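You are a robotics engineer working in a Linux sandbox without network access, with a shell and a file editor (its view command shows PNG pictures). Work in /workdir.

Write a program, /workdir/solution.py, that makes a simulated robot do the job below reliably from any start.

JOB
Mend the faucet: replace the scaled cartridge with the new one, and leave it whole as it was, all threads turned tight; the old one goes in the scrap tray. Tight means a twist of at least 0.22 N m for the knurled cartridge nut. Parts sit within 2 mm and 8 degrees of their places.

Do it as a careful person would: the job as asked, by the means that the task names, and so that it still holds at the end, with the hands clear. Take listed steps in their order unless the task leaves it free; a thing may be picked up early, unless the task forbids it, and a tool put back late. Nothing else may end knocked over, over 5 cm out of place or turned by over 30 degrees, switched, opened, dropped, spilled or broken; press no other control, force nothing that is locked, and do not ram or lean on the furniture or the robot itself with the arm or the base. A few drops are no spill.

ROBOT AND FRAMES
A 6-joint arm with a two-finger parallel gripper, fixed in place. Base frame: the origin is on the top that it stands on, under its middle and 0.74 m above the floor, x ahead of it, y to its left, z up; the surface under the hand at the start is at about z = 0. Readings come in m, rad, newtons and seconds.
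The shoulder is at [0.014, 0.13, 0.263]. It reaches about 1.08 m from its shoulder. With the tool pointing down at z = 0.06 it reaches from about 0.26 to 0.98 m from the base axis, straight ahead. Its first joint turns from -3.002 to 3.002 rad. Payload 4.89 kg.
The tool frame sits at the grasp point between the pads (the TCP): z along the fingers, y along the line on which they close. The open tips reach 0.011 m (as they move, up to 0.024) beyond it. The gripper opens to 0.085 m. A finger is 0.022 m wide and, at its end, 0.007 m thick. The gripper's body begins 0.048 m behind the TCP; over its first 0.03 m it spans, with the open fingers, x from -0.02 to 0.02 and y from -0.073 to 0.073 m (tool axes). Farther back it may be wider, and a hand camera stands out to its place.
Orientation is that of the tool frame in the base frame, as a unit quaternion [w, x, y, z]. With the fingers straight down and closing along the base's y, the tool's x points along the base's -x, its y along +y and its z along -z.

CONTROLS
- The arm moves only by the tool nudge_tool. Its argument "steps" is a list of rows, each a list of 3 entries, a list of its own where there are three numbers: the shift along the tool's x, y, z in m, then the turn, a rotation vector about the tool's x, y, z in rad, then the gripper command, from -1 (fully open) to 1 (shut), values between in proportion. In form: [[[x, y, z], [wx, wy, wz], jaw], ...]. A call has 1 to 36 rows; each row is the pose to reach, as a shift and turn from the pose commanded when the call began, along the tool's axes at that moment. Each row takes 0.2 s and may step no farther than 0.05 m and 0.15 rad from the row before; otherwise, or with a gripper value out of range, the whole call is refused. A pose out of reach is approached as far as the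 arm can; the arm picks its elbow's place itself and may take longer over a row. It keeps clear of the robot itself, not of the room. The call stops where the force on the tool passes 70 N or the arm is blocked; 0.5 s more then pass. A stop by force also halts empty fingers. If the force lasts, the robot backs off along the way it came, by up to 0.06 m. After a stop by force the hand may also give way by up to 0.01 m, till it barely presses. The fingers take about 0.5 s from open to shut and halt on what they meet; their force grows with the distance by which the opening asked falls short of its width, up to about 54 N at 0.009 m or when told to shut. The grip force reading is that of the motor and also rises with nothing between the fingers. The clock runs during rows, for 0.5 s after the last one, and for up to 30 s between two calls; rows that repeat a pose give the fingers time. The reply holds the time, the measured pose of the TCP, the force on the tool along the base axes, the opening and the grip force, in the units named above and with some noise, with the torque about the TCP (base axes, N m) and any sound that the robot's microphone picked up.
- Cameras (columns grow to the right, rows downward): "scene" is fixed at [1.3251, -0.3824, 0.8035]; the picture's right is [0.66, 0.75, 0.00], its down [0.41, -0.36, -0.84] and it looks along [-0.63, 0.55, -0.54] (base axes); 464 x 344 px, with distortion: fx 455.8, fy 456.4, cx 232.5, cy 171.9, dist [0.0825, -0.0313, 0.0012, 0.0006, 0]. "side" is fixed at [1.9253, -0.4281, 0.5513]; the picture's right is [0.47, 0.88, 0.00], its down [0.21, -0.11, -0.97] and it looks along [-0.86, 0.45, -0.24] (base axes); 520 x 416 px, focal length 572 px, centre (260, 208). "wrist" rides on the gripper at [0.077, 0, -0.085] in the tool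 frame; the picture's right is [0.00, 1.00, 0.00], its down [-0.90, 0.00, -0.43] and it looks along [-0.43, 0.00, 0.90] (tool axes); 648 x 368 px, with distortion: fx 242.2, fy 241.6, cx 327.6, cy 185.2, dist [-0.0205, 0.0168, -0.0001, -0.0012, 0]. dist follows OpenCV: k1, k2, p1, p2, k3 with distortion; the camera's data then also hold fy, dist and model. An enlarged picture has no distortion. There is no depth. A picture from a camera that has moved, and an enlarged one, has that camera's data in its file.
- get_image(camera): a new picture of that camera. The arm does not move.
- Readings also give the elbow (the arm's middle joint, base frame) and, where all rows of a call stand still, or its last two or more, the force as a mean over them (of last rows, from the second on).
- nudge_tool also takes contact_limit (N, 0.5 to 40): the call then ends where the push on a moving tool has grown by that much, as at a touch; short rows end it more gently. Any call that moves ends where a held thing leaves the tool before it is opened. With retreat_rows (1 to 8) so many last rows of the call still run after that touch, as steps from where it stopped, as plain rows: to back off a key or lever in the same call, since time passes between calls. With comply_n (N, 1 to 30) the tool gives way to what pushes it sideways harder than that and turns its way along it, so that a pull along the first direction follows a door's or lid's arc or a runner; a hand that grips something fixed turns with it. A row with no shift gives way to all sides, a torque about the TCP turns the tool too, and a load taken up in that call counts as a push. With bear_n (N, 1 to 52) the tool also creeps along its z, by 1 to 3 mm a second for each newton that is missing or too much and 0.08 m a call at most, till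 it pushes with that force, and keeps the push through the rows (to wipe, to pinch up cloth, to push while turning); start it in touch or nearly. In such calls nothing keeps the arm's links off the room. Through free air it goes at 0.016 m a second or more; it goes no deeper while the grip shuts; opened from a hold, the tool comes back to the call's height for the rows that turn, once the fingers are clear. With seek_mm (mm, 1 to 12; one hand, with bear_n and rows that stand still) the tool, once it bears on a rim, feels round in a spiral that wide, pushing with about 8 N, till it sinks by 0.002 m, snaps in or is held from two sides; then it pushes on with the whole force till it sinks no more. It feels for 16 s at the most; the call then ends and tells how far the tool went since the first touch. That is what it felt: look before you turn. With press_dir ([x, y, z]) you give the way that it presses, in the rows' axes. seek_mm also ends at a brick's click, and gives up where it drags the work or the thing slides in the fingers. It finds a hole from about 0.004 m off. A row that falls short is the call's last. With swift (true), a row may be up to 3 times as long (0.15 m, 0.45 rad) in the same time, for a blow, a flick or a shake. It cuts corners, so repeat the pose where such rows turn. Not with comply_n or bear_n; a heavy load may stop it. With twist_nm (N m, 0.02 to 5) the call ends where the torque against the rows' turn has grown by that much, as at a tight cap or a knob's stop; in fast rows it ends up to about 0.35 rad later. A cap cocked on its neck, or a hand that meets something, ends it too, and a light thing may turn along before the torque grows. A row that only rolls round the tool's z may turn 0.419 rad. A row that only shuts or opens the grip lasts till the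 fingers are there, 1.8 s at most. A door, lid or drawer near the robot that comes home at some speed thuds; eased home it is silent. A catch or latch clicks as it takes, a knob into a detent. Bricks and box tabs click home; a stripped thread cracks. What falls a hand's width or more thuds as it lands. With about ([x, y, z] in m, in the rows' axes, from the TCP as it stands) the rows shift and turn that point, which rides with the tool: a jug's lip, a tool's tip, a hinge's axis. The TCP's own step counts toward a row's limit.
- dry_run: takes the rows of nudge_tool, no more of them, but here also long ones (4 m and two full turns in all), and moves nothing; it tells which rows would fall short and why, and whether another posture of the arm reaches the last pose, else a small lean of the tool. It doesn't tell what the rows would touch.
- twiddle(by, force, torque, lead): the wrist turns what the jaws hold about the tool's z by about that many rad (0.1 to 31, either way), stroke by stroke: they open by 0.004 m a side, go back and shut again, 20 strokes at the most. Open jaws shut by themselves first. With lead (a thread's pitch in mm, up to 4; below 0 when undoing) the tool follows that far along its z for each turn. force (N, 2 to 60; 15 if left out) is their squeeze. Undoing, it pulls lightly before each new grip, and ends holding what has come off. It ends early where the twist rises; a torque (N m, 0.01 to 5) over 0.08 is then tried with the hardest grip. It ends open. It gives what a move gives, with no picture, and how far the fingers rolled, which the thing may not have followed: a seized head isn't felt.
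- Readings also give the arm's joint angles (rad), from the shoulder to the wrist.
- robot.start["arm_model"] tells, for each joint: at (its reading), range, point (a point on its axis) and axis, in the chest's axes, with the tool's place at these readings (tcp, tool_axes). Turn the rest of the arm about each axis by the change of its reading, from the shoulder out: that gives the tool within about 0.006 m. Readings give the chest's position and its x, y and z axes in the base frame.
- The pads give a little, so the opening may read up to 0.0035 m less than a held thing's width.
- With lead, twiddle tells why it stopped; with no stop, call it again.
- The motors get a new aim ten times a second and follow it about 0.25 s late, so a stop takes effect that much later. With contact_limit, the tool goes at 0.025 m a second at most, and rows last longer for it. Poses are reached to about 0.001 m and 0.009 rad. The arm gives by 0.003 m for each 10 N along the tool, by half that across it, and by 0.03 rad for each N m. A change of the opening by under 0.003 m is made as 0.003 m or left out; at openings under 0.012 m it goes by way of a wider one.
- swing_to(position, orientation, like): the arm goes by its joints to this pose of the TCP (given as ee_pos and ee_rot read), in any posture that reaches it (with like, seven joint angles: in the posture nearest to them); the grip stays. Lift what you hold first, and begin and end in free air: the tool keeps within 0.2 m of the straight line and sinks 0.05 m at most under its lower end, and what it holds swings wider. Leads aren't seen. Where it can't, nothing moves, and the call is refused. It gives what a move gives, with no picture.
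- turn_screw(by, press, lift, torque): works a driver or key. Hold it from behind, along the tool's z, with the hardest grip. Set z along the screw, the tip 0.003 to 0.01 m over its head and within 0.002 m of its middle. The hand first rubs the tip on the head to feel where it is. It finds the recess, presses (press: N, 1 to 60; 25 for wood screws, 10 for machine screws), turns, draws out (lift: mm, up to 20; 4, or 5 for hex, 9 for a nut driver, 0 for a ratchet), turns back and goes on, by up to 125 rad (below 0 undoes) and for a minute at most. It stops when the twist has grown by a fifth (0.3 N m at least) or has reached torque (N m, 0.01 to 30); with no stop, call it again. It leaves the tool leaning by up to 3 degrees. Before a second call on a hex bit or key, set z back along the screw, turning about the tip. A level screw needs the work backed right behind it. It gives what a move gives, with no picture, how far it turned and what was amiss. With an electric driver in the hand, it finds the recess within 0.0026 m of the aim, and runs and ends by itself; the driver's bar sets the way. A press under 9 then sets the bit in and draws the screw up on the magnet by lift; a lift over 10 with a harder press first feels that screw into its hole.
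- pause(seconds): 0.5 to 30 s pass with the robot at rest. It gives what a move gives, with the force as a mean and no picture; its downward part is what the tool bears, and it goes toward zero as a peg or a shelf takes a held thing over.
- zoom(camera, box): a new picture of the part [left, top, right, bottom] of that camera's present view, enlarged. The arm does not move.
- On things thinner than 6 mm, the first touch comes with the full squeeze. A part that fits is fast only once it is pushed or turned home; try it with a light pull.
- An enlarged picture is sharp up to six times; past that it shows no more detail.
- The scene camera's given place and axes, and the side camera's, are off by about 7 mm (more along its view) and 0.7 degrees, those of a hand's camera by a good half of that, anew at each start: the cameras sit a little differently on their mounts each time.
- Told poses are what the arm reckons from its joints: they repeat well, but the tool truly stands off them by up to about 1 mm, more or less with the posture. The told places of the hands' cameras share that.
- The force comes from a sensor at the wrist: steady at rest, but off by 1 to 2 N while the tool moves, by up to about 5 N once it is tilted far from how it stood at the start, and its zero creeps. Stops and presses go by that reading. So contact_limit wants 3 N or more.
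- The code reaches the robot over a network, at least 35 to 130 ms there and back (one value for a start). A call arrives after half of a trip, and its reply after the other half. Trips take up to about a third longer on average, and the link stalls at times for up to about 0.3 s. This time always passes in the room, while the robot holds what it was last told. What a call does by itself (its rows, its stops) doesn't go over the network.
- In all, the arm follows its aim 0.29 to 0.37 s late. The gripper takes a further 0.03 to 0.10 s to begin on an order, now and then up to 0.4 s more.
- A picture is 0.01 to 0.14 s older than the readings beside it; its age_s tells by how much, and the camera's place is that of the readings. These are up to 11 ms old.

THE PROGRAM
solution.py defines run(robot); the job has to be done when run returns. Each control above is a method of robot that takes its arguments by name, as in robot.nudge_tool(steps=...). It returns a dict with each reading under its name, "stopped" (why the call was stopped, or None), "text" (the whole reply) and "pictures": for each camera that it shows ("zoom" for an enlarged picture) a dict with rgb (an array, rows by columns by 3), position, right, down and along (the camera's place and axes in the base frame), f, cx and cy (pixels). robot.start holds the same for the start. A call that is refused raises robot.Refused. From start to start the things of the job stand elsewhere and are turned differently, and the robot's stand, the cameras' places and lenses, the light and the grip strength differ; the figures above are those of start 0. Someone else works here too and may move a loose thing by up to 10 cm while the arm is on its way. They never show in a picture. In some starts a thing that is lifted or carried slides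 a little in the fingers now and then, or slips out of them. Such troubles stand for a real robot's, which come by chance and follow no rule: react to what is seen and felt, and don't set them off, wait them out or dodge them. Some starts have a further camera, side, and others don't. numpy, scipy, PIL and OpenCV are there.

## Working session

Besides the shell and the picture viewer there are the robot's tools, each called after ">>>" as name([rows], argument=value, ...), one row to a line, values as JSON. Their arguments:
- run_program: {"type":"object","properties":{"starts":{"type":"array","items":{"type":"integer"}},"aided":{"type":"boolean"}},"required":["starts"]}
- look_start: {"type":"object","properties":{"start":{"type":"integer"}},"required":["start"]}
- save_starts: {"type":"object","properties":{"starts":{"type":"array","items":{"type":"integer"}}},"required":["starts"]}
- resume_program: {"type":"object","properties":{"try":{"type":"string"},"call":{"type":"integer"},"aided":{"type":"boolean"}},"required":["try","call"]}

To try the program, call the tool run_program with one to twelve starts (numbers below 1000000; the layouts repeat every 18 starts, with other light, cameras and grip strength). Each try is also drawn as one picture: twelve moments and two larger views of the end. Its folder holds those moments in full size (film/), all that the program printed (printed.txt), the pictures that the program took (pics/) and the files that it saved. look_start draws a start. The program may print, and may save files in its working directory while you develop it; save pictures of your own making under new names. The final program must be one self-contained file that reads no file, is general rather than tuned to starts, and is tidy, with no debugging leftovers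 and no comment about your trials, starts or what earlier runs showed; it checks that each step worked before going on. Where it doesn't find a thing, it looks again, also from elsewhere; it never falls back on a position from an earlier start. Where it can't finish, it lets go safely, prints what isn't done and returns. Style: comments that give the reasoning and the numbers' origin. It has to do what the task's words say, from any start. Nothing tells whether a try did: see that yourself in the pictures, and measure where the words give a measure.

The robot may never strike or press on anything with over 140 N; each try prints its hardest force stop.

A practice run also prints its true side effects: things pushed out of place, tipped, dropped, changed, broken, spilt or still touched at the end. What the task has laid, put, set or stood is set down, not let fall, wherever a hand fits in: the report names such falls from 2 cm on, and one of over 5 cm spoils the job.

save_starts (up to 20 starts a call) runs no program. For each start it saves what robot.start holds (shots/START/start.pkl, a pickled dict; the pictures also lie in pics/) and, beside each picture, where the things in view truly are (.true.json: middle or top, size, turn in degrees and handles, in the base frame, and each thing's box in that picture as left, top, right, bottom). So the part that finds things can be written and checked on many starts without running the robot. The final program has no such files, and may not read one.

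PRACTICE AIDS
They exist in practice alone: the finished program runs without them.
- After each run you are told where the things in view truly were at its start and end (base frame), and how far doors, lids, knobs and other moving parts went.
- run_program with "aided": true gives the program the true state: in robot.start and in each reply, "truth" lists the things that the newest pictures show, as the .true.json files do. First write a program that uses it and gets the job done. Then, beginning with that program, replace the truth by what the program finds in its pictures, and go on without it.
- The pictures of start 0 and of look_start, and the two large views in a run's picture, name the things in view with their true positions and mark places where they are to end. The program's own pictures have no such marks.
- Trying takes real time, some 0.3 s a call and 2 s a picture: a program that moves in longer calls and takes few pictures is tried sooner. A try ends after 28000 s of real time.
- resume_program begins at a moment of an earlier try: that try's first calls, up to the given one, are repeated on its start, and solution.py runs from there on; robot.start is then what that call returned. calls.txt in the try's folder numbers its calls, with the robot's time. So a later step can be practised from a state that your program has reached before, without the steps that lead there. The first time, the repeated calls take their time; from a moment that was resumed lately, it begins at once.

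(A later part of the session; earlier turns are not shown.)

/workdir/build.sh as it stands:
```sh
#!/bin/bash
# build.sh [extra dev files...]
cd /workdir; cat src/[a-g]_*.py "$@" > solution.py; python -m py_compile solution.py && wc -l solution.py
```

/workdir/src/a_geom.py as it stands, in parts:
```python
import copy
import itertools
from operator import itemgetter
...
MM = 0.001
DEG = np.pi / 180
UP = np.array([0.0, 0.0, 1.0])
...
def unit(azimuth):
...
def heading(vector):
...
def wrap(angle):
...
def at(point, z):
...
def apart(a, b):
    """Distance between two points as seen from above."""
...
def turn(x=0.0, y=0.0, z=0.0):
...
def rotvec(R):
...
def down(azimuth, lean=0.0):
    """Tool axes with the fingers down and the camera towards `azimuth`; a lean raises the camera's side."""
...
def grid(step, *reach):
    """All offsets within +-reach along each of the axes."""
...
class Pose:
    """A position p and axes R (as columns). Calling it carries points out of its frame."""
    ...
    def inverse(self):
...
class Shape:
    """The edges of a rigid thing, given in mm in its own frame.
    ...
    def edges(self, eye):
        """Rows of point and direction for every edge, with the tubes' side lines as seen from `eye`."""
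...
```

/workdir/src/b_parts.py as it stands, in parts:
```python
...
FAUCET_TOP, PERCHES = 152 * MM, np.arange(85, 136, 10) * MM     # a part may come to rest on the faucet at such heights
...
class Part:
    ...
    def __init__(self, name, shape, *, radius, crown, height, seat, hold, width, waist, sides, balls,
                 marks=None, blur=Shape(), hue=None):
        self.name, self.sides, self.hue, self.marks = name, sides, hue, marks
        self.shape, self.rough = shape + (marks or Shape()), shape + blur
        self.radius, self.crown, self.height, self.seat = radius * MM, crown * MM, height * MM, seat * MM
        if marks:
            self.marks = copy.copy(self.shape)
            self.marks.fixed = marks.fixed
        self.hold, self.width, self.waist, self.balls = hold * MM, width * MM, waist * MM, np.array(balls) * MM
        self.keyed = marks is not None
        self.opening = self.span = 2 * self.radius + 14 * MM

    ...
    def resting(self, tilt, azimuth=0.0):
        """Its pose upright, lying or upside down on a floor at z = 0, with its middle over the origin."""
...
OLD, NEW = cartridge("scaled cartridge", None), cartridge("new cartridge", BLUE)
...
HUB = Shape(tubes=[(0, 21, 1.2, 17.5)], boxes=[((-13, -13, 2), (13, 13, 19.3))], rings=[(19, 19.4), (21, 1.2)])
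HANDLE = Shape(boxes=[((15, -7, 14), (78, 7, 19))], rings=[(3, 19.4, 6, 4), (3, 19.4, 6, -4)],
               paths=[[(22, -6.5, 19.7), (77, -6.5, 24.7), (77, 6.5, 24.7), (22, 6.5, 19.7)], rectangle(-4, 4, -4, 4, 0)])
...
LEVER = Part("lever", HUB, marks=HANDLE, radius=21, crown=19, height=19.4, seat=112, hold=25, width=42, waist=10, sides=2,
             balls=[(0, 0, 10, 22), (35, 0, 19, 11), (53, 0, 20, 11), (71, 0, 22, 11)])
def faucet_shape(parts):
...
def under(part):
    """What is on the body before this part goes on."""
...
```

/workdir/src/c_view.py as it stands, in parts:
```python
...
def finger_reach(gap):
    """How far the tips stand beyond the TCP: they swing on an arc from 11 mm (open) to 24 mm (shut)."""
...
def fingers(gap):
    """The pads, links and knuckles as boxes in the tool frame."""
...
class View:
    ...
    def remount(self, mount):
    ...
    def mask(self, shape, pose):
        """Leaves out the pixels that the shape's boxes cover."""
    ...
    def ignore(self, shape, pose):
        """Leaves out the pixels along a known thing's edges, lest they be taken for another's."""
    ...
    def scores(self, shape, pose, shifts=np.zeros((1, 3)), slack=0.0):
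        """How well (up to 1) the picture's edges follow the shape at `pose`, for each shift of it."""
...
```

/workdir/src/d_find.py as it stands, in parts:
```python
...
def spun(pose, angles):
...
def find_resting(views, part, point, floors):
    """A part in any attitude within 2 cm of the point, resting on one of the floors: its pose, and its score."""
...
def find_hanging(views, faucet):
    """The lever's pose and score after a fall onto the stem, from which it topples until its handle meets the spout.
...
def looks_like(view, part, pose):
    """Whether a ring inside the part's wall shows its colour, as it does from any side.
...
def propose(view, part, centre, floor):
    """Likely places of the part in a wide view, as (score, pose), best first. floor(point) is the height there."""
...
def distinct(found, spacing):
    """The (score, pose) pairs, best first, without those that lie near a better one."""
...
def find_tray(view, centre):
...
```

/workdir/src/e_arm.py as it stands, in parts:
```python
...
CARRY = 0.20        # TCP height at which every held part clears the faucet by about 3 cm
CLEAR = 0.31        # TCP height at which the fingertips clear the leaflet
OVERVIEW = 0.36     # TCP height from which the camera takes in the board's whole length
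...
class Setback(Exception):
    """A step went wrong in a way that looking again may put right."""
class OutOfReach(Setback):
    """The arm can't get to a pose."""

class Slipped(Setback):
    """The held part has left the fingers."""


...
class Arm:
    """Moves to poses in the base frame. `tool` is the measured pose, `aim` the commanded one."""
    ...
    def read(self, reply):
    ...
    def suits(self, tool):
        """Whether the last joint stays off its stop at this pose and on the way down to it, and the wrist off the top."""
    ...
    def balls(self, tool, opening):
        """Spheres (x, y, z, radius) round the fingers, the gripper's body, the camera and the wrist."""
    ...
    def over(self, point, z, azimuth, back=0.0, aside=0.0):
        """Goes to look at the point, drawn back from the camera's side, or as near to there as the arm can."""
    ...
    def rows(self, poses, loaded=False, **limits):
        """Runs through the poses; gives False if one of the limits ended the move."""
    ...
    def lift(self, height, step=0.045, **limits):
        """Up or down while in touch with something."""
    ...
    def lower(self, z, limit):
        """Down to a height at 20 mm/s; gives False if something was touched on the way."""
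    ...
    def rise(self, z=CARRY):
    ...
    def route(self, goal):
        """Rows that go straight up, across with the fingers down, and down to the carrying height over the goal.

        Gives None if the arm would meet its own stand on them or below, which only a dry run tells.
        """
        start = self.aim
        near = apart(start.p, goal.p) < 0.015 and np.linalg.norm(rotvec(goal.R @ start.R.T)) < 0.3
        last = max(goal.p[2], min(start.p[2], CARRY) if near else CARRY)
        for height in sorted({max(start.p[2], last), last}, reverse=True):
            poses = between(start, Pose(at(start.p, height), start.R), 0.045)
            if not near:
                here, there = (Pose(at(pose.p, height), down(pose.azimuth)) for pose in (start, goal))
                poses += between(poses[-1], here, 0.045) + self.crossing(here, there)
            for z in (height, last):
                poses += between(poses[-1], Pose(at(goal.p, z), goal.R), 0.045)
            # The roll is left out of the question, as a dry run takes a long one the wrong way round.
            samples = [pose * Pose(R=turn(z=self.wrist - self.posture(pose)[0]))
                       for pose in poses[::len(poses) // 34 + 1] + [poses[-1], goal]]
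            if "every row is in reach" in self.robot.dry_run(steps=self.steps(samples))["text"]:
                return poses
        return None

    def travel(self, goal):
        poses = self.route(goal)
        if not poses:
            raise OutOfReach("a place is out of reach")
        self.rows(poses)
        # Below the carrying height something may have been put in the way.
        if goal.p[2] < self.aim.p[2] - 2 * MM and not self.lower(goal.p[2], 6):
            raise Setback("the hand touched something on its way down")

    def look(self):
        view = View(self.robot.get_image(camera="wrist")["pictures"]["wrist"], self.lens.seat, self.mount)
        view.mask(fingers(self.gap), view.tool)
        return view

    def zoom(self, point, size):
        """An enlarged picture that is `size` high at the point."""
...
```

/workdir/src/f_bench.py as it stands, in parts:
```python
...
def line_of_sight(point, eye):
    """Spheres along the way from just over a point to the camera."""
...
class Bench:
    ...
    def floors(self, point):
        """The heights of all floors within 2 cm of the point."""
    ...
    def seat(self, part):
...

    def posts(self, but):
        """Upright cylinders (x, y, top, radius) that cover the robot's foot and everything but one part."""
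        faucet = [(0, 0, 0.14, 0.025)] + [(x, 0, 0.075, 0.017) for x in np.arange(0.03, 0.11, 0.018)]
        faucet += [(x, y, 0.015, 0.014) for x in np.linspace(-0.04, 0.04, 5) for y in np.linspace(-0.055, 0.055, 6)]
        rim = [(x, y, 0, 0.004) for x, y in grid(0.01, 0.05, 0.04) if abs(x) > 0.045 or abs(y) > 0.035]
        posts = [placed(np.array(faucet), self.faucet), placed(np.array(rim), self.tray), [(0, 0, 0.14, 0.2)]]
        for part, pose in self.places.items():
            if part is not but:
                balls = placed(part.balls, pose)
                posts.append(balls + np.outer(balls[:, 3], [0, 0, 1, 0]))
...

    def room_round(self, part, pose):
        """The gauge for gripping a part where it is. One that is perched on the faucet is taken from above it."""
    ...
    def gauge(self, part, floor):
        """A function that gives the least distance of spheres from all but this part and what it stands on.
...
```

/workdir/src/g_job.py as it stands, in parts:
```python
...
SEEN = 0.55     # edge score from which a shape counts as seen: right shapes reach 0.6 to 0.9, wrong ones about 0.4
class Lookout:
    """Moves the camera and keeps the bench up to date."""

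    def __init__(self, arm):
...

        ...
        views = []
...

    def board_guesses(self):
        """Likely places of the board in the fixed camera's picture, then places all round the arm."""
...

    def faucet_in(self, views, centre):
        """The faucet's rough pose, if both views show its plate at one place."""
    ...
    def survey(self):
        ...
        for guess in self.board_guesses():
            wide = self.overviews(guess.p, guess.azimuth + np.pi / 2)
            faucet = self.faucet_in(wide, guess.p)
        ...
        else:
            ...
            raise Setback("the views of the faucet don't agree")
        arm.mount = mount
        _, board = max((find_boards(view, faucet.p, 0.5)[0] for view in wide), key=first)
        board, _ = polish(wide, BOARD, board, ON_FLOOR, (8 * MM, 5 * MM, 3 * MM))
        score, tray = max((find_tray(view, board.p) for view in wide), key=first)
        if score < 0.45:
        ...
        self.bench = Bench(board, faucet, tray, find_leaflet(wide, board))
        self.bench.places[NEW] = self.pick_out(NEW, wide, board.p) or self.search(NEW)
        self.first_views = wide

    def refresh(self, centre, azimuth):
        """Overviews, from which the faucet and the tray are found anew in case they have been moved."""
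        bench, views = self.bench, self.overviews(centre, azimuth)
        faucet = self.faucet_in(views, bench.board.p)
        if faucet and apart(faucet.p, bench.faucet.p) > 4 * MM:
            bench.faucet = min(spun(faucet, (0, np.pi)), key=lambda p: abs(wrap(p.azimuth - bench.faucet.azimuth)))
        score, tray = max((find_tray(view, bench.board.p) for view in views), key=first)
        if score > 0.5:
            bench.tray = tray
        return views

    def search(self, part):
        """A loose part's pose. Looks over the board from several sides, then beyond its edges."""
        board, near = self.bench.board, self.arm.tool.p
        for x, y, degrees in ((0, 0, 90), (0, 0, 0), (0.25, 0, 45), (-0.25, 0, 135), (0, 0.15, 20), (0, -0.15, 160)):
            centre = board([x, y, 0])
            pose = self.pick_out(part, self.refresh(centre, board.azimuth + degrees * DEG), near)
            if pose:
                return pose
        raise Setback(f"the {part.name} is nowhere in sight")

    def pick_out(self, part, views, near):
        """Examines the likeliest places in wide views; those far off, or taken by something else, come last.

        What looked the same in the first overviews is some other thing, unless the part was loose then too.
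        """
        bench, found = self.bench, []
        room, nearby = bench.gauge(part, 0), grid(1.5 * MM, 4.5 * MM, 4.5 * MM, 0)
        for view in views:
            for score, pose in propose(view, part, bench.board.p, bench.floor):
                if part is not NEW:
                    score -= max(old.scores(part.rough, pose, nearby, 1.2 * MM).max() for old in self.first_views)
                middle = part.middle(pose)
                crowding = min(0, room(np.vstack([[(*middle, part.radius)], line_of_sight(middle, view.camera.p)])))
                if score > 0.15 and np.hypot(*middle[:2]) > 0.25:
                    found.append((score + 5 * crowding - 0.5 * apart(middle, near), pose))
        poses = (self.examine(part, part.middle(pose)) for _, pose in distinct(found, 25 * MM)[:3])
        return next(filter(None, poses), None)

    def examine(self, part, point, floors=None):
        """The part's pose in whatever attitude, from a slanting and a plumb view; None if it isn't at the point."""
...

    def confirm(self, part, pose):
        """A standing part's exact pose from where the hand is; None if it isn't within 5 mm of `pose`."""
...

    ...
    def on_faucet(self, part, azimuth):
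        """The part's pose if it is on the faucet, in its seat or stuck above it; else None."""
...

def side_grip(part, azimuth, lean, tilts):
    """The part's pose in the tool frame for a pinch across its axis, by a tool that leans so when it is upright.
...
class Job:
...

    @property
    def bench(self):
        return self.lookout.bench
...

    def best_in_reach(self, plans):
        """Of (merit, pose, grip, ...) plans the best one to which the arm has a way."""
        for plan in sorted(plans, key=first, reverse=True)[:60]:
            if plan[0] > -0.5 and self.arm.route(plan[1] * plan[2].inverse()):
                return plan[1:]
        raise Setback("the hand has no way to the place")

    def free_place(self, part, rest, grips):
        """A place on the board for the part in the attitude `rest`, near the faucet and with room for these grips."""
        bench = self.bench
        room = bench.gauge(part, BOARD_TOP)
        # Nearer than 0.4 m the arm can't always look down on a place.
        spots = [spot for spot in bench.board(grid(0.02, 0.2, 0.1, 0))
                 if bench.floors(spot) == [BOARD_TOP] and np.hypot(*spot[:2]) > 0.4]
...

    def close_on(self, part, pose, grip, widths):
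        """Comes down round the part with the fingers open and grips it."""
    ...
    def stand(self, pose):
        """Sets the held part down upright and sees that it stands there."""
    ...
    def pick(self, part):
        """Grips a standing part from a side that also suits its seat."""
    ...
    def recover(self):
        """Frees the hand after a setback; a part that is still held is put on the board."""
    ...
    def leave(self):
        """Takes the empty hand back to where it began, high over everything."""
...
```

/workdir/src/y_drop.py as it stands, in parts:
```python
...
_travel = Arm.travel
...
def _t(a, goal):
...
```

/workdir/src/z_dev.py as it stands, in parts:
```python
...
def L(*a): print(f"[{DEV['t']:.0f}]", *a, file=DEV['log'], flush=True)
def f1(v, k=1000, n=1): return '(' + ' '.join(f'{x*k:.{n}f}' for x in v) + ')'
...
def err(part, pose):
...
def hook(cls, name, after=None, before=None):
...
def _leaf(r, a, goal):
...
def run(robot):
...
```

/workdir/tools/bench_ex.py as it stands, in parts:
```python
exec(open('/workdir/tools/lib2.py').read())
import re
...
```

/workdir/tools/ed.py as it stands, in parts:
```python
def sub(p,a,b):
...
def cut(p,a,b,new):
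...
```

```bash
cd /workdir; cat -n src/g_job.py | sed -n 290,530p; cat src/z_dev.py src/y_drop.py tools/ed.py
```

```text
   290	        self.set_down(place)
   291	        bench.places[part] = self.lookout.examine(part, part.middle(place)) or self.lookout.search(part)
   292	
   293	    def pick(self, part):
   294	        """Grips a standing part from a side that also suits its seat."""
   295	        arm, bench, pose = self.arm, self.bench, self.bench.places.pop(part)
   296	        room = bench.room_round(part, pose)
   297	        _, grip = self.best_in_reach((self.merit(room, part, pose, [grip])
   298	                                      - 0.1 * (not arm.suits(bench.seat(part) * grip.inverse())), pose, grip)
   299	                                     for grip in upright_grips(part))
   300	        arm.opening = part.opening
   301	        arm.travel(pose * grip.inverse() + 0.05 * UP)
   302	        seen = self.lookout.confirm(part, pose)
   303	        if not seen:
   304	            raise Setback(f"the {part.name} isn't where it was")
   305	        self.close_on(part, seen, grip, (part.width, part.width))
   306	
   307	    def unscrew(self):
   308	        """Full sweeps of the wrist, following the 1.5 mm pitch, until a light pull meets no thread."""
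   309	        arm = self.arm
   310	        for _ in range(8):
   311	            arm.grip(NUT.opening)
   312	            arm.roll(WRIST_RANGE)
   313	            zero = arm.force[2]
   314	            arm.grip(0)
   315	            arm.lift(1 * MM)
   316	            arm.roll(-WRIST_RANGE)
   317	            arm.lift(3 * MM)
   318	            if arm.force[2] > zero - 3 and arm.lift(12 * MM, 2 * MM, contact_limit=8):
   319	                return
   320	            arm.lift(-3 * MM)
   321	        self.release()
   322	        raise Setback("the nut doesn't come off")
   323	
   324	    def take_off(self, part, pose, grip):
   325	        arm = self.arm
   326	        self.close_on(part, pose, grip, (part.width, part.width))
   327	        if part is NUT:
   328	            self.unscrew()
   329	        else:
   330	            # Slowly, so that the part pops off before the faucet would lift.
   331	            arm.lift(12 * MM, 3 * MM)
   332	
   333	    def seat_grip(self, part):
   334	        """The grip on a seated part that needs the least turn of the wrist; the nut is taken near the wrist's stop."""
   335	        arm, seat = self.arm, self.bench.seat(part)
   336	        angle = WRIST_RANGE if part is NUT else arm.wrist
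   337	        return min((grip for grip in upright_grips(part) if arm.suits(seat * grip.inverse())),
   338	                   key=lambda grip: abs(arm.posture(seat * grip.inverse())[0] - angle))
   339	
   340	    def take(self, part):
   341	        """Ends with the part upright in the fingers, wherever it was."""
   342	        arm, bench = self.arm, self.bench
   343	        if self.held is part:
   344	            return
   345	        if part not in bench.places:
   346	            grip, arm.opening = self.seat_grip(part), part.opening
   347	            pose = (self.lookout.on_faucet(part, (bench.seat(part) * grip.inverse()).azimuth)
   348	                    or self.lookout.examine(part, at(bench.faucet.p, PERCHES[-1]), PERCHES))
   349	            if pose and apart(pose.p, bench.faucet.p) < 3 * MM and pose.tilt < 8 * DEG:
   350	                self.take_off(part, Pose(at(bench.faucet.p, pose.p[2]), bench.faucet.R), grip)
   351	                return
   352	            bench.places[part] = pose or self.lookout.search(part)
   353	        for _ in range(4):
   354	            if bench.places[part].tilt < 12 * DEG:
   355	                self.pick(part)
   356	                return
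   357	            self.tip(part)
   358	        raise Setback(f"the {part.name} won't stand")
   359	
   360	    def remove(self, part):
   361	        self.take(part)
   362	        self.park()
   363	
   364	    def scrap(self):
   365	        self.take(OLD)
   366	        bench = self.bench
   367	        self.lookout.sight_tray(self.arm.aim.azimuth)
   368	        room = bench.gauge(OLD, TRAY_RIM)
   369	        poses = spun(Pose(at(bench.tray.p, TRAY_FLOOR), bench.tray.R), np.arange(12) * np.pi / 6)
   370	        self.stand(self.best_in_reach((self.merit(room, OLD, pose, [self.grip]), pose, self.grip) for pose in poses)[0])
   371	
   372	    def offer(self, part):
   373	        """Brings the part down on its seat, making up for any slide in the fingers, and gives the tool's pose there."""
   374	        arm, bench, lookout = self.arm, self.bench, self.lookout
   375	        for _ in range(4):
   376	            self.take(part)
   377	            # A nut has no front, and its first stroke begins at the wrist's far end.
   378	            spins = [0] if part is not NUT else np.arange(24) * np.pi / 12
   379	            seat = min(spun(bench.seat(part), spins), key=lambda p: abs(arm.posture(p * self.grip.inverse())[0] + 2))
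   380	            spin = seat.azimuth - bench.faucet.azimuth
   381	            view = lookout.sight_faucet((seat * self.grip.inverse()).azimuth, part, self.grip)
   382	            bench.faucet, _ = polish([view], faucet_shape(under(part)), bench.faucet, ON_FLOOR)
   383	            grip = lookout.in_hand(part, self.grip)
   384	            tool = grip and spun(bench.seat(part), [spin])[0] * grip.inverse()
   385	            # A part that has slid far up would let the fingertips land first.
   386	            if grip and arm.suits(tool) and grip.p[2] > part.hold - 5 * MM and grip.tilt > 175 * DEG:
   387	                break
   388	            self.park()
   389	        else:
   390	            raise Setback(f"the {part.name} doesn't stay straight in the fingers")
   391	        self.grip, arm.sounds = grip, ""
   392	        arm.travel(Pose(at(tool.p, CARRY), tool.R))
   393	        bottom, play = tool.p[2] - 5 * MM, 6 * MM
   394	        arm.lower(bottom, 5)
   395	        if arm.tool.p[2] > tool.p[2] + play:
   396	            arm.lower(bottom, 12)
   397	        if arm.tool.p[2] > tool.p[2] + play:
   398	            arm.rows([arm.aim] * 2, bear_n=10, seek_mm=3)
   399	            arm.aim = arm.tool
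   400	            arm.lower(bottom, 5)
   401	        if arm.tool.p[2] > tool.p[2] + play:
   402	            raise Setback(f"the {part.name} catches on the way in")
   403	
   404	    def press(self, most):
   405	        """Pushes down until the part snaps in or the force is `most`.
   406	
   407	        The arm gives 3 mm for 10 N, so a step adds about 6 N. Sideways it gives half as much; yielding by
   408	        that keeps the push straight.
   409	        """
   410	        arm = self.arm
   411	        for _ in range(most // 4):
   412	            if arm.snapped or arm.force[2] > most:
   413	                break
   414	            arm.move(arm.aim + at(0.15 * MM * arm.force, -2 * MM), loaded=True)
   415	
   416	    def push_home(self, part):
   417	        """The pads slide on chrome from about 20 N on; what needs more is pressed with the fingertips."""
   418	        arm = self.arm
   419	        self.press(18)
   420	        self.release()
   421	        # The tips have to straddle the stem that stands out of the sleeve.
   422	        gap = 22 * MM if part is SLEEVE else 0.0
   423	        touch = self.bench.seat(part)((part.height + finger_reach(gap)) * UP)
   424	        for _ in range(2):
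   425	            if arm.snapped:
   426	                return
   427	            arm.travel(Pose(touch + 0.02 * UP, down(arm.aim.azimuth)))
   428	            arm.grip(gap)
   429	            arm.lower(touch[2] - 5 * MM, 5)
   430	            self.press(55)
   431	            arm.move(arm.tool + 0.5 * MM * UP, 3 * MM, loaded=True)
   432	            arm.grip(part.opening)
   433	        if not arm.snapped:
   434	            raise Setback(f"the {part.name} doesn't snap in")
   435	
   436	    def tighten(self):
   437	        """Starts the nut with one full sweep, in a fresh, centred grip and with a light push, then runs it down."""
   438	        arm = self.arm
   439	        height = arm.tool.p[2] - self.grip.p[2] + NUT.hold
   440	        self.release()
   441	        arm.travel(Pose(at(self.bench.faucet.p, height), down(arm.aim.azimuth)))
   442	        arm.roll(-WRIST_RANGE)
   443	        arm.grip(0)
   444	        arm.lift(-2 * MM)
   445	        arm.roll(WRIST_RANGE, 0.15, twist_nm=0.25)
   446	        sweep = arm.wrist + WRIST_RANGE
   447	        arm.grip(NUT.opening)
   448	        arm.roll(0)
   449	        # This is well over the 0.22 N m asked for, and well under the 0.9 N m at which the faucet itself turns.
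   450	        rest = arm.screw(0.4)
   451	        # The thread takes three turns; a nut that is fast much sooner is cocked.
   452	        if rest is None or sweep + rest < 3 * np.pi:
   453	            raise Setback("the nut didn't run down tight")
   454	
   455	    def fit(self, part):
   456	        arm, bench = self.arm, self.bench
   457	        self.offer(part)
   458	        if part is NUT:
   459	            self.tighten()
   460	        elif part is NEW:
   461	            self.release()
   462	        else:
   463	            self.push_home(part)
   464	        for swing in (0, np.pi / 2, np.pi):
   465	            pose = self.lookout.on_faucet(part, arm.aim.azimuth + swing)
   466	            if pose and np.linalg.norm(pose.p - bench.seat(part).p) < 1.5 * MM:
   467	                return
   468	        raise Setback(f"the {part.name} isn't seated")
   469	
   470	    def check_scrap(self):
   471	        """Sees that the old cartridge is in the tray, and puts it there if it isn't."""
   472	        bench, lookout = self.bench, self.lookout
   473	        lookout.sight_tray(self.arm.aim.azimuth)
   474	        last = bench.places.pop(OLD, bench.tray)
   475	        bench.places[OLD] = lookout.examine(OLD, OLD.middle(last)) or lookout.search(OLD)
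   476	        if not covers(bench.tray, TRAY_SIZE, OLD.middle(bench.places[OLD]), 0.01):
   477	            self.scrap()
   478	
   479	    def recover(self):
   480	        """Frees the hand after a setback; a part that is still held is put on the board."""
   481	        arm = self.arm
   482	        if self.held and arm.gap < self.held.width - 4 * MM:
   483	            self.held = None
   484	        if not self.held:
   485	            arm.grip(min(arm.gap + 0.012, FULL_OPENING))
   486	        arm.rise()
   487	        if self.held:
   488	            self.park()
   489	
   490	    def leave(self):
   491	        """Takes the empty hand back to where it began, high over everything."""
   492	        self.recover()
   493	        self.arm.travel(Pose(at(self.home.p, max(self.home.p[2], OVERVIEW)), self.home.R))
   494	
   495	    def persist(self, step, attempts=6):
   496	        for attempt in range(attempts):
   497	            try:
   498	                if attempt:
   499	                    self.recover()
   500	                step()
   501	                return True
   502	            except (Setback, self.arm.robot.Refused) as setback:
   503	                print(f"Setback: {setback}")
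   504	                if isinstance(setback, Slipped):
   505	                    self.held = None
   506	        return False
   507	
   508	
   509	def run(robot):
   510	    job = Job(robot)
   511	    steps = [("find the faucet, the tray and the new cartridge", job.lookout.survey),
   512	             ("take the lever off", lambda: job.remove(LEVER)),
   513	             ("take the sleeve off", lambda: job.remove(SLEEVE)),
   514	             ("unscrew the nut", lambda: job.remove(NUT)),
   515	             ("put the scaled cartridge in the scrap tray", job.scrap),
   516	             ("put the new cartridge in", lambda: job.fit(NEW)),
   517	             ("screw the nut tight", lambda: job.fit(NUT)),
   518	             ("put the sleeve back", lambda: job.fit(SLEEVE)),
   519	             ("put the lever back", lambda: job.fit(LEVER)),
   520	             ("check the scrap tray", job.check_scrap)]
   521	    while steps and job.persist(steps[0][1]):
   522	        steps.pop(0)
   523	    job.persist(job.leave)
   524	    print("Not done: " + "; ".join(name for name, _ in steps) if steps else "The faucet is mended.")


# ======== development hooks
import pickle, time, traceback
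DEV = dict(n=0, truth={}, log=open('log.txt', 'w'), t=0, save=True, fault=None)
def L(*a): print(f"[{DEV['t']:.0f}]", *a, file=DEV['log'], flush=True)
def f1(v, k=1000, n=1): return '(' + ' '.join(f'{x*k:.{n}f}' for x in v) + ')'
def fp(p): return 'None' if p is None else f'{f1(p.p)} az={p.azimuth/DEG:.1f} tilt={p.tilt/DEG:.1f}'
NAMES = {LEVER: 'mixer faucet lever', SLEEVE: 'faucet sleeve', NUT: 'knurled cartridge nut', OLD: 'scaled cartridge', NEW: 'new cartridge'}
def tp(part):
    t = DEV['truth'].get(NAMES[part])
    if not t: return None, 'no truth'
    a = np.radians(t['yaw'] - 90); c = np.array(t['centre'])
    if t['tilt'] > 8: return None, f"TRUE mid={f1(c)} yaw={t['yaw']} tilt={t['tilt']}"
    off = .0285 * unit(a) if part is LEVER else .0015 * unit(a + np.pi / 2) if part in (OLD, NEW) else 0 * c
    return Pose(c - off - UP * t['size'][2] / 2, turn(z=a)), f"truetilt={t['tilt']}"
def err(part, pose):
    q, s = tp(part)
    if pose is None: return f'None TRUE {fp(q)} {s}'
    if q is None: return f'{fp(pose)} mid={f1(part.middle(pose))} {s}'
    return f'{fp(pose)} ERR {f1(pose.p-q.p)} {wrap(pose.azimuth-q.azimuth)/DEG:.1f} {s}'
class Spy:
    def __init__(s, r): s.r, s.start, s.Refused = r, r.start, r.Refused
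    def __getattr__(s, name):
        def call(**k):
            r = getattr(s.r, name)(**k); DEV['t'] = r.get('time_s', DEV['t'])
            if r.get('pictures') and name != 'nudge_tool':
                t = r.get('truth') or []
                DEV['truth'] = {x['name']: x for x in (t['things'] if isinstance(t, dict) else t)}
                DEV['pic'] = list(r['pictures'].values())[0]
            DEV['last'] = r
            if name == 'dry_run' and 'every row' not in r['text']: L('  DRY', len(k['steps']), r['text'][:400].replace('\n', ' | '))
            return r
        return call
def hook(cls, name, after=None, before=None):
    f = getattr(cls, name) if cls else globals()[name]
    def g(*a, **k):
        if before: before(*a, **k)
        try: r = f(*a, **k)
        except Setback as e:
            if not getattr(e, 'told', 0): L('!! SETBACK in', name, e); e.told = 1
            raise
        if after: after(r, *a, **k)
        return r
    setattr(cls, name, g) if cls else globals().__setitem__(name, g)
def _read(r, a, reply):
    if not hasattr(a, 'aim'): return
    ex = [l[:150] for l in reply['text'].split('\n') if not l.startswith(('time_s','ee_','ft_','finger_gap','grip_force','joint angles','elbow','chest','joints allow','mean force'))]
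    ex = ['TOUCH' if 'changed by as much' in l else l for l in ex]
    L(f"    p={f1(a.tool.p)} az={a.tool.azimuth/DEG:.0f} ln={180-a.tool.tilt/DEG:.0f} q7={a.wrist:.2f} F={f1(a.force,1)} T={f1(a.torque,1,2)} gap={a.gap*1e3:.1f}", *ex)
hook(Arm, 'read', _read)
def _view(v, a, *x):
    DEV['n'] += 1; L('  pic', DEV['n'])
    if DEV['save']:
        pickle.dump(dict(pic=DEV['pic'], seat=(a.lens.seat.p, a.lens.seat.R), mount=(a.mount.p, a.mount.R), gap=a.gap, truth=DEV['truth']), open(f"v{DEV['n']:03d}.pkl", 'wb'))
hook(Arm, 'look', _view); hook(Arm, 'zoom', _view)
hook(None, 'find_standing', lambda r, views, shape, pose, reach, *a: DEV.get('quiet') or L(f'  standing {r[1]:.2f} moved {f1(r[0].p-pose.p)} {wrap(r[0].azimuth-pose.azimuth)/DEG:.1f}'))
hook(None, 'polish', lambda r, views, shape, pose, *a: DEV.update(pol=(r, pose)))
hook(None, 'find_anyhow', lambda r, views, part, *a: DEV.setdefault('any', []).append(f'{r[1]:.2f}@{r[0].tilt/DEG:.0f}'))
hook(None, 'find_resting', lambda r, *a: L(f'  RESTING {r[1]:.2f}', *DEV.pop('any')))
def _loosen(r, j):
    a = j.arm
    if not DEV.get('loosen'): return
    a.grip(0); w = a.wrist; out = []
    for i in range(7): a.roll(a.wrist - .02); out.append(a.torque[2])
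    a.grip(NUT.opening); a.screw(.4); L('  TWIST', ' '.join(f'{x:.2f}' for x in out))
hook(Job, 'tighten', _loosen); DEV['loosen'] = 1
hook(Arm, 'rows', None, lambda a, *x, **k: 'seek_mm' in k and L('SEEK'))
hook(None, 'find_tray', lambda r, *a: L(f'  tray {r[0]:.2f} {fp(r[1])}', DEV['truth'].get('mixer scrap', {}).get('top')))
hook(None, 'find_plate', lambda r, *a: L(f'  plate {r[0]:.2f} {fp(r[1])}'))
hook(None, 'propose', lambda r, v, part, *a: L('  propose', part.name, [f'{s:.2f}{f1(part.middle(p)[:2],n=0)}' for s, p in r[:6]]))
hook(None, 'calibrate', lambda r, *a: (DEV.update(quiet=0), L(f'CAL {r[2]:.2f} mount {f1(r[0].p)} faucet {fp(r[1])}')), lambda *a: DEV.update(quiet=1))
def _hand(r, view, part, grip):
    L(f'HAND {part.name} {r[1]:.2f} slide {f1(r[0].p-grip.p)} rot {f1(rotvec(r[0].R@grip.R.T),1/DEG)}', err(part, view.tool * r[0]).split('tilt=', 1)[1])
    L(f"  faucet polish {DEV['pol'][0][1]:.2f} moved {f1(DEV['pol'][0][0].p-DEV['pol'][1].p)}")
hook(None, 'find_in_hand', _hand)
hook(Lookout, 'examine', lambda r, s, part, p, *a: L('EXAMINE', 'PERCH' if a else '', part.name, f1(p), '->', err(part, r)))
hook(Lookout, 'confirm', lambda r, s, part, p: L('CONFIRM', part.name, err(part, r)))
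hook(Lookout, 'on_faucet', lambda r, s, part, az: L('ONFAUCET', part.name, f"{DEV['pol'][0][1]:.2f} off seat {f1(DEV['pol'][0][0].p-s.bench.seat(part).p)}", err(part, r)))
hook(Job, 'free_place', lambda r, s, part, rest, grips: L('PLACE', part.name, fp(r), f'{s.merit(s.bench.gauge(part,BOARD_TOP),part,r,grips)*1e3:.0f}'))
for _n in ('remove', 'scrap', 'fit', 'tip', 'pick', 'take_off', 'park', 'tighten', 'push_home', 'check_scrap', 'recover'):
    hook(Job, _n, None, lambda s, *a, _n=_n: L('==', _n, *[x.name for x in a if isinstance(x, Part)]))
hook(Lookout, 'search', None, lambda s, p: L('== search', p.name))
def _home(r, j):
    j.arm.look(); L('LEAFLET', [(n, t.get('centre'), t.get('yaw')) for n, t in DEV['truth'].items() if 'box leaflet' in n])
hook(Job, 'leave', _home)
def _leaf(r, a, goal):
    if not DEV.get('leaf'): return
    t = a.robot.r.get_image(camera='scene').get('truth') or []; t = t['things'] if isinstance(t, dict) else t
    x = [x for x in t if x['name'] == 'gift box leaflet']
    L('LEAF q1=%.0f' % np.degrees(DEV['last']['joint angles'][0]), x and (x[0].get('centre'), x[0].get('yaw'), x[0].get('tilt')))
hook(Arm, 'travel', _leaf)
hook(Lookout, 'faucet_in', lambda r, *a: r and DEV.setdefault('leaf', apart(r.p, (.293, -.462)) < .03))
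_run = run
def run(robot):
    try: _run(Spy(robot))
    except Exception: L(traceback.format_exc()); print(traceback.format_exc()[-600:])


# fault injection: let go near the faucet in some of the carries
import random
_travel = Arm.travel
JOB = []
_init = Job.__init__
PLAN = set()
def _i(s, r):
    _init(s, r); JOB.append(s); random.seed(int(r.start['pictures']['wrist']['rgb'].sum()))
    cases = [(p, w) for p in (LEVER, SLEEVE, NUT) for w in ('off', 'on')] + [(OLD, 'off'), (NEW, 'on')]
    PLAN.update(random.sample(cases, 3))
Job.__init__ = _i
def _t(a, goal):
    j = JOB[0]
    if j.held and goal.tilt > 174 * DEG:
        f = j.bench.faucet.p; here, there = apart(a.aim.p, f) < .006, apart(goal.p, f) < .006
        way = 'off' if here and not there else 'on' if there and not here else None
        if (j.held, way) in PLAN:
            PLAN.discard((j.held, way)); d = random.choice((0, 0, .008, .015, .025, .04))
            other = goal.p if way == 'off' else a.aim.p
            base = a.aim if way == 'off' else goal
            _travel(a, Pose(at(base.p + d * unit(heading(other - f)), CARRY), base.R))
            if d == 0 and way == 'on': a.lower(random.uniform(j.held.seat + j.held.hold + .04, CARRY + .001), 5)
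            a.grip(a.gap + .005); a.read(a.robot.pause(seconds=2))
            L('DROPPED', j.held.name, way, d, f1(a.tool.p)); raise Slipped('test')
    return _travel(a, goal)
Arm.travel = _t
DEV['loosen'] = 0
def sub(p,a,b):
    s=open(p).read(); assert s.count(a)==1,(p,a,s.count(a)); open(p,'w').write(s.replace(a,b))
def cut(p,a,b,new):
    s=open(p).read(); i=s.index(a); j=s.index(b,i); open(p,'w').write(s[:i]+new+s[j:])
G,P,V,F,A,B,J,D=['/workdir/src/'+x+'.py' for x in 'a_geom b_parts c_view d_find e_arm f_bench g_job z_dev'.split()]
```

```bash
cd /workdir; cat tools/bench_ex.py | head -60; cat > /tmp/e1.py <<'EOF'
import sys; sys.path.insert(0,'/workdir/tools')
from ed import *
sub(G,"import copy\n","import contextlib\nimport copy\n")
# ---- arm
sub(A,'''class Slipped(Setback):''','''class Blocked(Setback):
    """The hand has met something on its way down, or has closed on the wrong width."""


class Slipped(Setback):''')
sub(A,"for height in sorted({max(start.p[2], last), last}, reverse=True):","for height in sorted({max(start.p[2], min(last, CARRY)), last}, reverse=True):")
cut(A,"    def travel(self, goal):","    def look(self):",'''    def travel(self, goal, slack=0.0):
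        """Goes to the pose. A touch may leave it up to `slack` too high; gives by how much it did."""
        poses = self.route(goal)
        if not poses:
            raise OutOfReach("a place is out of reach")
        self.rows(poses)
        # Below the carrying height something may have been put in the way.
        if goal.p[2] > self.aim.p[2] - 2 * MM or self.lower(goal.p[2], 6):
            return 0.0
        if self.tool.p[2] > goal.p[2] + slack:
            raise Blocked("the hand touched something on its way down")
        self.lift(1 * MM)
        return self.tool.p[2] - goal.p[2]

''')
# ---- bench
sub(B,'''    def posts(self, but):''','''    def taken(self, part, point):
        """Whether the faucet's column or another part is known to be at the point."""
        return apart(point, self.faucet.p) < 0.025 or any(
            apart(point, other.middle(pose)) < 0.013 for other, pose in self.places.items() if other is not part)

    def posts(self, but):''')
# ---- lookout
cut(J,'    """Moves the camera and keeps the bench up to date."""','    def board_guesses','''    """Moves the camera and keeps the bench up to date. `near` is where the last trouble arose."""

    def __init__(self, arm):
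        self.arm, self.bench, self.first_views, self.near = arm, None, [], None

    def overviews(self, centre, azimuth):
        """Wide views, and enlarged ones for small parts. The fingers hide much, so it takes two opposite sides."""
        arm, wide, enlarged = self.arm, [], []
        for side in sorted((azimuth, azimuth + np.pi), key=lambda a: abs(wrap(a - arm.aim.azimuth))):
            arm.over(centre, OVERVIEW, side, back=-0.03)
            wide.append(arm.look())
            enlarged.append(arm.zoom(centre, 0.34))
            enlarged[-1].mask(*enlarged[-1].blockers.pop())
        return wide, enlarged

''')
sub(J,"            wide = self.overviews(guess.p, guess.azimuth + np.pi / 2)","            wide, enlarged = self.overviews(guess.p, guess.azimuth + np.pi / 2)")
sub(J,'''        arm.mount = mount
''','''        arm.mount = mount
        for view in enlarged:
            view.remount(mount)
''')
sub(J,'''        self.bench.places[NEW] = self.pick_out(NEW, wide, board.p) or self.search(NEW)
        self.first_views = wide
''','''        self.first_views, self.near = wide + enlarged, board.p
        self.bench.places[NEW] = self.pick_out(NEW, wide) or self.search(NEW)
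''')
cut(J,"    def refresh(self","    def confirm(self",'''    def refresh(self, centre, azimuth):
        """Overviews, from which the faucet and the tray are found anew in case they have been moved."""
        bench, (wide, enlarged) = self.bench, self.overviews(centre, azimuth)
        faucet = self.faucet_in(wide, bench.board.p)
        if faucet and apart(faucet.p, bench.faucet.p) > 4 * MM:
            bench.faucet = min(spun(faucet, (0, np.pi)), key=lambda p: abs(wrap(p.azimuth - bench.faucet.azimuth)))
        score, tray = max((find_tray(view, bench.board.p) for view in wide), key=first)
        if score > 0.5:
            bench.tray = tray
        return wide + enlarged

    def search(self, part):
        """A loose part's pose. Looks over the board from several sides, then beyond its edges."""
        board = self.bench.board
        for x, y, degrees in ((0, 0, 90), (0, 0, 0), (0.25, 0, 45), (-0.25, 0, 135), (0, 0.15, 20), (0, -0.15, 160)):
            with contextlib.suppress(OutOfReach):
                pose = self.pick_out(part, self.refresh(board([x, y, 0]), board.azimuth + degrees * DEG))
                if pose:
                    return pose
        raise Setback(f"the {part.name} is nowhere in sight")

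    def pick_out(self, part, views):
        """Examines the likeliest places in overviews; those far off, or crowded by something else, come last.

        What looked the same in the first overviews is some other thing, unless the part was loose then too.
        """
        bench, found = self.bench, []
        room, nearby = bench.gauge(part, 0), grid(1.5 * MM, 4.5 * MM, 4.5 * MM, 0)
        for view in views:
            for score, pose in propose(view, part, bench.board.p, bench.floor):
                if part is not NEW:
                    score -= max(old.scores(part.rough, pose, nearby, 1.2 * MM).max() for old in self.first_views)
                middle = part.middle(pose)
                crowding = min(0, room(np.vstack([[(*middle, part.radius)], line_of_sight(middle, view.camera.p)])))
                if score > 0.15 and np.hypot(*middle[:2]) > 0.25 and not bench.taken(part, middle):
                    found.append((score + 5 * crowding - 0.5 * apart(middle, self.near), pose))
        poses = (self.examine(part, part.middle(pose)) for _, pose in distinct(found, 25 * MM)[:3])
        return next(filter(None, poses), None)

    def close_views(self, part, point):
        """A slanting and a plumb view of the point, from a side where nothing is in the way."""
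        arm, bench, views = self.arm, self.bench, []
        room = bench.gauge(part, point[2])
        azimuth = max(arm.aim.azimuth + np.arange(12) * np.pi / 6,
                      key=lambda a: min(0.02, room(line_of_sight(point, at(point + 0.18 * unit(a), 0.4)))))
        for back in (-0.10, 0.077):
            arm.over(point, CLEAR, azimuth, back)
            views.append(arm.zoom(point, 0.15 if part is LEVER else 0.11))
            views[-1].ignore(faucet_shape(under(part)), bench.faucet)
        return views

    def examine(self, part, point):
        """The part's pose in whatever attitude; None if it doesn't rest at the point."""
        with contextlib.suppress(OutOfReach):
            views = self.close_views(part, point)
            pose, score = find_resting(views, part, point, self.bench.floors(point))
            # The scaled cartridge is pale on a pale board, so its edges are fainter.
            clear = score > (0.42 if part is OLD else 0.5)
            if clear and looks_like(views[1], part, pose) and not self.bench.taken(part, part.middle(pose)):
                return pose
        return None

    def perched(self, part):
        """The part's pose if it has fallen onto the faucet and stayed there; else None."""
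        point = at(self.bench.faucet.p, PERCHES[-1])
        views = self.close_views(part, point)
        if part is LEVER:
            pose, score = find_hanging(views, self.bench.faucet)
            return pose if score > 0.42 else None
        pose, score = find_resting(views, part, point, PERCHES)
        return pose if score > SEEN and looks_like(views[1], part, pose) else None

''')
# ---- job
cut(J,"def side_grip(","    @property\n    def bench",'''def side_grip(part, azimuth, lean, rests):
    """The part's pose in the tool frame for a pinch across its axis, by a tool that leans so when it is upright.

    The tips pass the waist by 10 mm, or by less where their corners would else come within 2 mm of the floor at
    one of the poses `rests`. Gives None if the hand would lean by over 52 degrees at one of them.
    """
    R, depth = down(azimuth, lean), 10 * MM
    for rest in rests:
        x, _, z = (rest.R @ R)[2]
        if z > -np.cos(52 * DEG):
            return None
        depth = min(depth, (rest(part.waist * UP)[2] - 2 * MM - 11 * MM * abs(x)) / -z)
    return Pose(part.waist * UP - (finger_reach(2 * part.radius) - depth) * R[:, 2], R).inverse()


class Job:
    """The steps of the job.

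    `held` is the part in the fingers, `grip` its pose in the tool frame and `rest` the pose on a floor in which it
    can be put down. `blocked` lists the poses at which the hand was blocked since it last gripped or let go.
    """

    def __init__(self, robot):
        self.arm = Arm(robot)
        self.lookout = Lookout(self.arm)
        self.held, self.grip, self.rest, self.blocked, self.home = None, None, None, [], self.arm.tool

''')
cut(J,"    def best_in_reach(self","    def free_place",'''    def best_in_reach(self, plans):
        """Of (merit, pose, grip, ...) plans the best one to which the arm has a way, shunning what was blocked."""
        def worth(plan):
            tool = plan[1] * plan[2].inverse()
            return plan[0] - sum(0.03 / (1 + np.linalg.norm(rotvec(tool.R @ other.R.T)))
                                 for other in self.blocked if apart(tool.p, other.p) < 0.05)

        for plan in sorted(plans, key=worth, reverse=True)[:60]:
            if plan[0] > -0.5 and self.arm.route(plan[1] * plan[2].inverse()):
                return plan[1:]
        raise Setback("the hand has no way to the place")

''')
cut(J,"    def close_on(self","    def pick(self",'''    def close_on(self, part, pose, grip, widths, rest=Pose()):
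        """Comes down round the part with the fingers open and grips it. The tips may land on the floor beside it."""
        arm, tool = self.arm, pose * grip.inverse()
        tool += arm.travel(tool, slack=8 * MM) * UP
        arm.grip(0)
        if not widths[0] - 3 * MM < arm.gap < widths[1] + 2 * MM:
            raise Blocked(f"the fingers didn't close on the {part.name}")
        self.held, self.grip, self.rest, self.blocked = part, tool.inverse() * pose, rest, []

    def release(self):
        if self.held:
            self.held, self.blocked, part = None, [], self.held
            self.arm.grip(part.opening)

    def set_down(self, pose):
        """Lowers the held part until it touches, lets go and sees how it rests. It may have slid in the fingers.

        A touch that comes far too early is taken for something in the way; at a second place, for a part that has
        swung down.
        """
        arm, lookout, part, tool = self.arm, self.lookout, self.held, pose * self.grip.inverse()
        early = arm.travel(tool + 0.025 * UP, slack=0.06 if self.blocked else 0.0)
        if not early and arm.lower(tool.p[2] - 0.018, 3):
            raise Setback(f"nothing took the {part.name}'s weight")
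        self.release()
        arm.rise(tool.p[2] + early + 0.055)
        # The new cartridge is only put down after trouble, and then its key is looked at afresh.
        plain = part is not NEW and tool.tilt > 170 * DEG and pose.tilt < DEG
        seen = plain and lookout.confirm(part, pose) or lookout.examine(part, part.middle(pose))
        if not seen:
            raise Setback(f"the {part.name} isn't where it was put")
        self.bench.places[part] = seen

    def park(self):
        self.set_down(self.free_place(self.held, self.rest, [self.grip]))

    def tip(self, part):
        """Stands a lying part up with a leaning hand, or first lays it flat at a free place where that has no room
        or a quarter turn isn't enough. The lever is stood on its handle instead, from where it topples upright."""
        arm, bench, seen = self.arm, self.bench, self.bench.places.pop(part)
        room, waist = bench.room_round(part, seen), seen(part.waist * UP)
        if part is LEVER:
            frames = [seen.R]
        else:
            azimuths = np.arange(12) * np.pi / 6 if seen.tilt > 165 * DEG else [heading(seen.R[:, 2])]
            frames = [turn(z=azimuth) @ turn(y=seen.tilt) for azimuth in azimuths]
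        poses = [Pose(waist - part.waist * R[:, 2], R) for R in frames]
        flat = part.resting(np.pi / 2) + (HANDLE_END - part.radius) * (part is LEVER) * UP
        plans, floor = [], max(bench.floors(waist), key=lambda z: z * (z < waist[2] - 8 * MM))
        for rest, pose, azimuth, lean in itertools.product((Pose(), flat), poses, (0, np.pi), range(-150, 151, 5)):
            grip = side_grip(part, azimuth, lean * DEG, (pose + -floor * UP, rest))
            # With the camera on the low side, the hand can't lean as far.
            if grip and (rest * grip.inverse()).R[2, 0] > -np.sin(42 * DEG):
                tool = pose * grip.inverse()
                merit = min(room(arm.balls(tool, part.opening)), 0.02) if arm.suits(tool) else -1
                if rest is flat or merit > 5 * MM:
                    plans.append((merit + 0.03 * (rest is not flat) - 0.002 * tool.R[2, 2], pose, grip, rest))
        pose, grip, rest = self.best_in_reach(plans)
        next_grips = [side_grip(part, np.pi, -40 * DEG, (flat, Pose()))] if rest is flat else []
        place = self.free_place(part, rest, [grip] + next_grips)
        arm.opening = part.opening
        self.close_on(part, pose, grip, (2 * part.radius, 2 * part.radius + 3 * MM), rest)
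        self.set_down(place)

''')
sub(J,'''            pose = (self.lookout.on_faucet(part, (bench.seat(part) * grip.inverse()).azimuth)
                    or self.lookout.examine(part, at(bench.faucet.p, PERCHES[-1]), PERCHES))
''','''            pose = lookout.on_faucet(part, (bench.seat(part) * grip.inverse()).azimuth) or lookout.perched(part)
''')
sub(J,'''        arm, bench = self.arm, self.bench
        if self.held is part:''','''        arm, bench, lookout = self.arm, self.bench, self.lookout
        if self.held is part:''')
sub(J,"pose or self.lookout.search(part)\n        for _","pose or lookout.search(part)\n        for _")
sub(J,"        self.stand(self.best_in_reach((self.merit(room, OLD, pose, [self.grip]), pose, self.grip) for pose in poses)[0])",
"        pose, _ = self.best_in_reach((self.merit(room, OLD, pose, [self.grip]), pose, self.grip) for pose in poses)\n        self.set_down(pose)")
cut(J,"    def leave(self):","def run(robot)",'''    def leave(self):
        """Takes the empty hand back to where it began, high over everything."""
        self.recover()
        self.arm.travel(Pose(at(self.home.p, max(self.home.p[2], OVERVIEW)), self.home.R))

    def let_go(self):
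        """The last resort for a part that can't be parked: down until it touches, and away."""
        if self.held:
            self.arm.lower(0, 5)
            self.release()
        self.arm.rise()

    def persist(self, step, attempts=8):
        """Tries a step until it works, freeing the hand after each setback. Gives whether it did."""
        for attempt in range(attempts):
            try:
                if attempt:
                    self.recover()
                step()
                return True
            except (Setback, self.arm.robot.Refused) as setback:
                print(f"Setback: {setback}")
                self.lookout.near = self.arm.tool.p
                if isinstance(setback, Blocked):
                    self.blocked.append(self.arm.tool)
                if isinstance(setback, Slipped):
                    self.held = None
        return False


''')
sub(J,"    job.persist(job.leave)\n","    if not job.persist(job.leave, attempts=3):\n        job.persist(job.let_go, attempts=1)\n")
sub(P,"self.opening = self.span = 2","self.opening = 2")
sub(P,"HANDLE = Shape(","HANDLE_END = 78 * MM\nHANDLE = Shape(")
# dev
sub(D,"hook(Lookout, 'examine', lambda r, s, part, p, *a: L('EXAMINE', 'PERCH' if a else '', part.name, f1(p), '->', err(part, r)))",
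"hook(Lookout, 'examine', lambda r, s, part, p: L('EXAMINE', '', part.name, f1(p), '->', err(part, r)))\nhook(Lookout, 'perched', lambda r, s, part: L('EXAMINE', 'PERCH', part.name, f1(at(s.bench.faucet.p, PERCHES[-1])), '->', err(part, r)))\nhook(None, 'find_hanging', lambda r, *a: L(f'  RESTING {r[1]:.2f} hanging'))")
sub(D,"def _leaf(r, a, goal):","def _leaf(r, a, goal, **k):")
s=open('/workdir/src/y_drop.py').read().replace("def _t(a, goal):","def _t(a, goal, **k):").replace("return _travel(a, goal)","return _travel(a, goal, **k)"); open('/workdir/src/y_drop.py','w').write(s)
EOF
python /tmp/e1.py; grep -n "span\|self.stand\|\.stand(" src/[a-g]_*.py; ./build.sh src/z_dev.py src/y_drop.py
```

```text
exec(open('/workdir/tools/lib2.py').read())
import re
PARTS={p.name:p for p in NAMES}
def cases(pat):
    for d in sorted(glob.glob(f'/workdir/runs/{pat}')):
        t=open(d+'/log.txt').read(); run=d.split('/')[-1]
        m=re.search(r'CAL.*faucet \((.*?)\) az=(\S+)',t); f=Pose(np.array(m[1].split(),float)*MM,turn(z=float(m[2])*DEG))
        pics=[]; rest=0
        for l in t.split('\n'):
            m=re.search(r'pic (\d+)',l)
            if m: pics.append(int(m[1]))
            m=re.search(r'RESTING (\S+)',l)
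            if m: rest=float(m[1])
            m=re.search(r'EXAMINE (PERCH)? *(\D+) \((.*?)\) ->',l)
            if m and rest:
                yield dict(run=run,pics=pics[-2:],perch=bool(m[1]),part=PARTS[m[2].strip()],point=np.array(m[3].split(),float)*MM,faucet=f,score=rest,found='-> None' not in l); rest=0
def truth_of(c,vs):
    for v in vs[::-1]:
        t=v.truth.get(NAMES[c['part']])
        if t: return t
def there(c,t):
    if not t: return False
    m=np.array(t['centre']); r=.055 if c['part'] is LEVER else .035
    return apart(m,c['point'])<r and (m[2]>.085)==c['perch']
if __name__=='__main__':
    res={}
    for c in cases('027_*'):
        vs=[load(c['run'],c['pics'][1])]; t=truth_of(c,vs)
        res.setdefault((c['part'].name,c['perch'],bool(there(c,t))),[]).append((c['score'],c['run'][-2:],c['pics'][1],t and t.get('tilt')))
    for k,r in sorted(res.items()):
        r.sort(key=first,reverse=not k[2]); print(k,len(r),' '.join(f'{s}[{a}#{b}' + (f' t{t}]' if k[2] else ']') for s,a,b,t in r[:9]))
1669 solution.py
```

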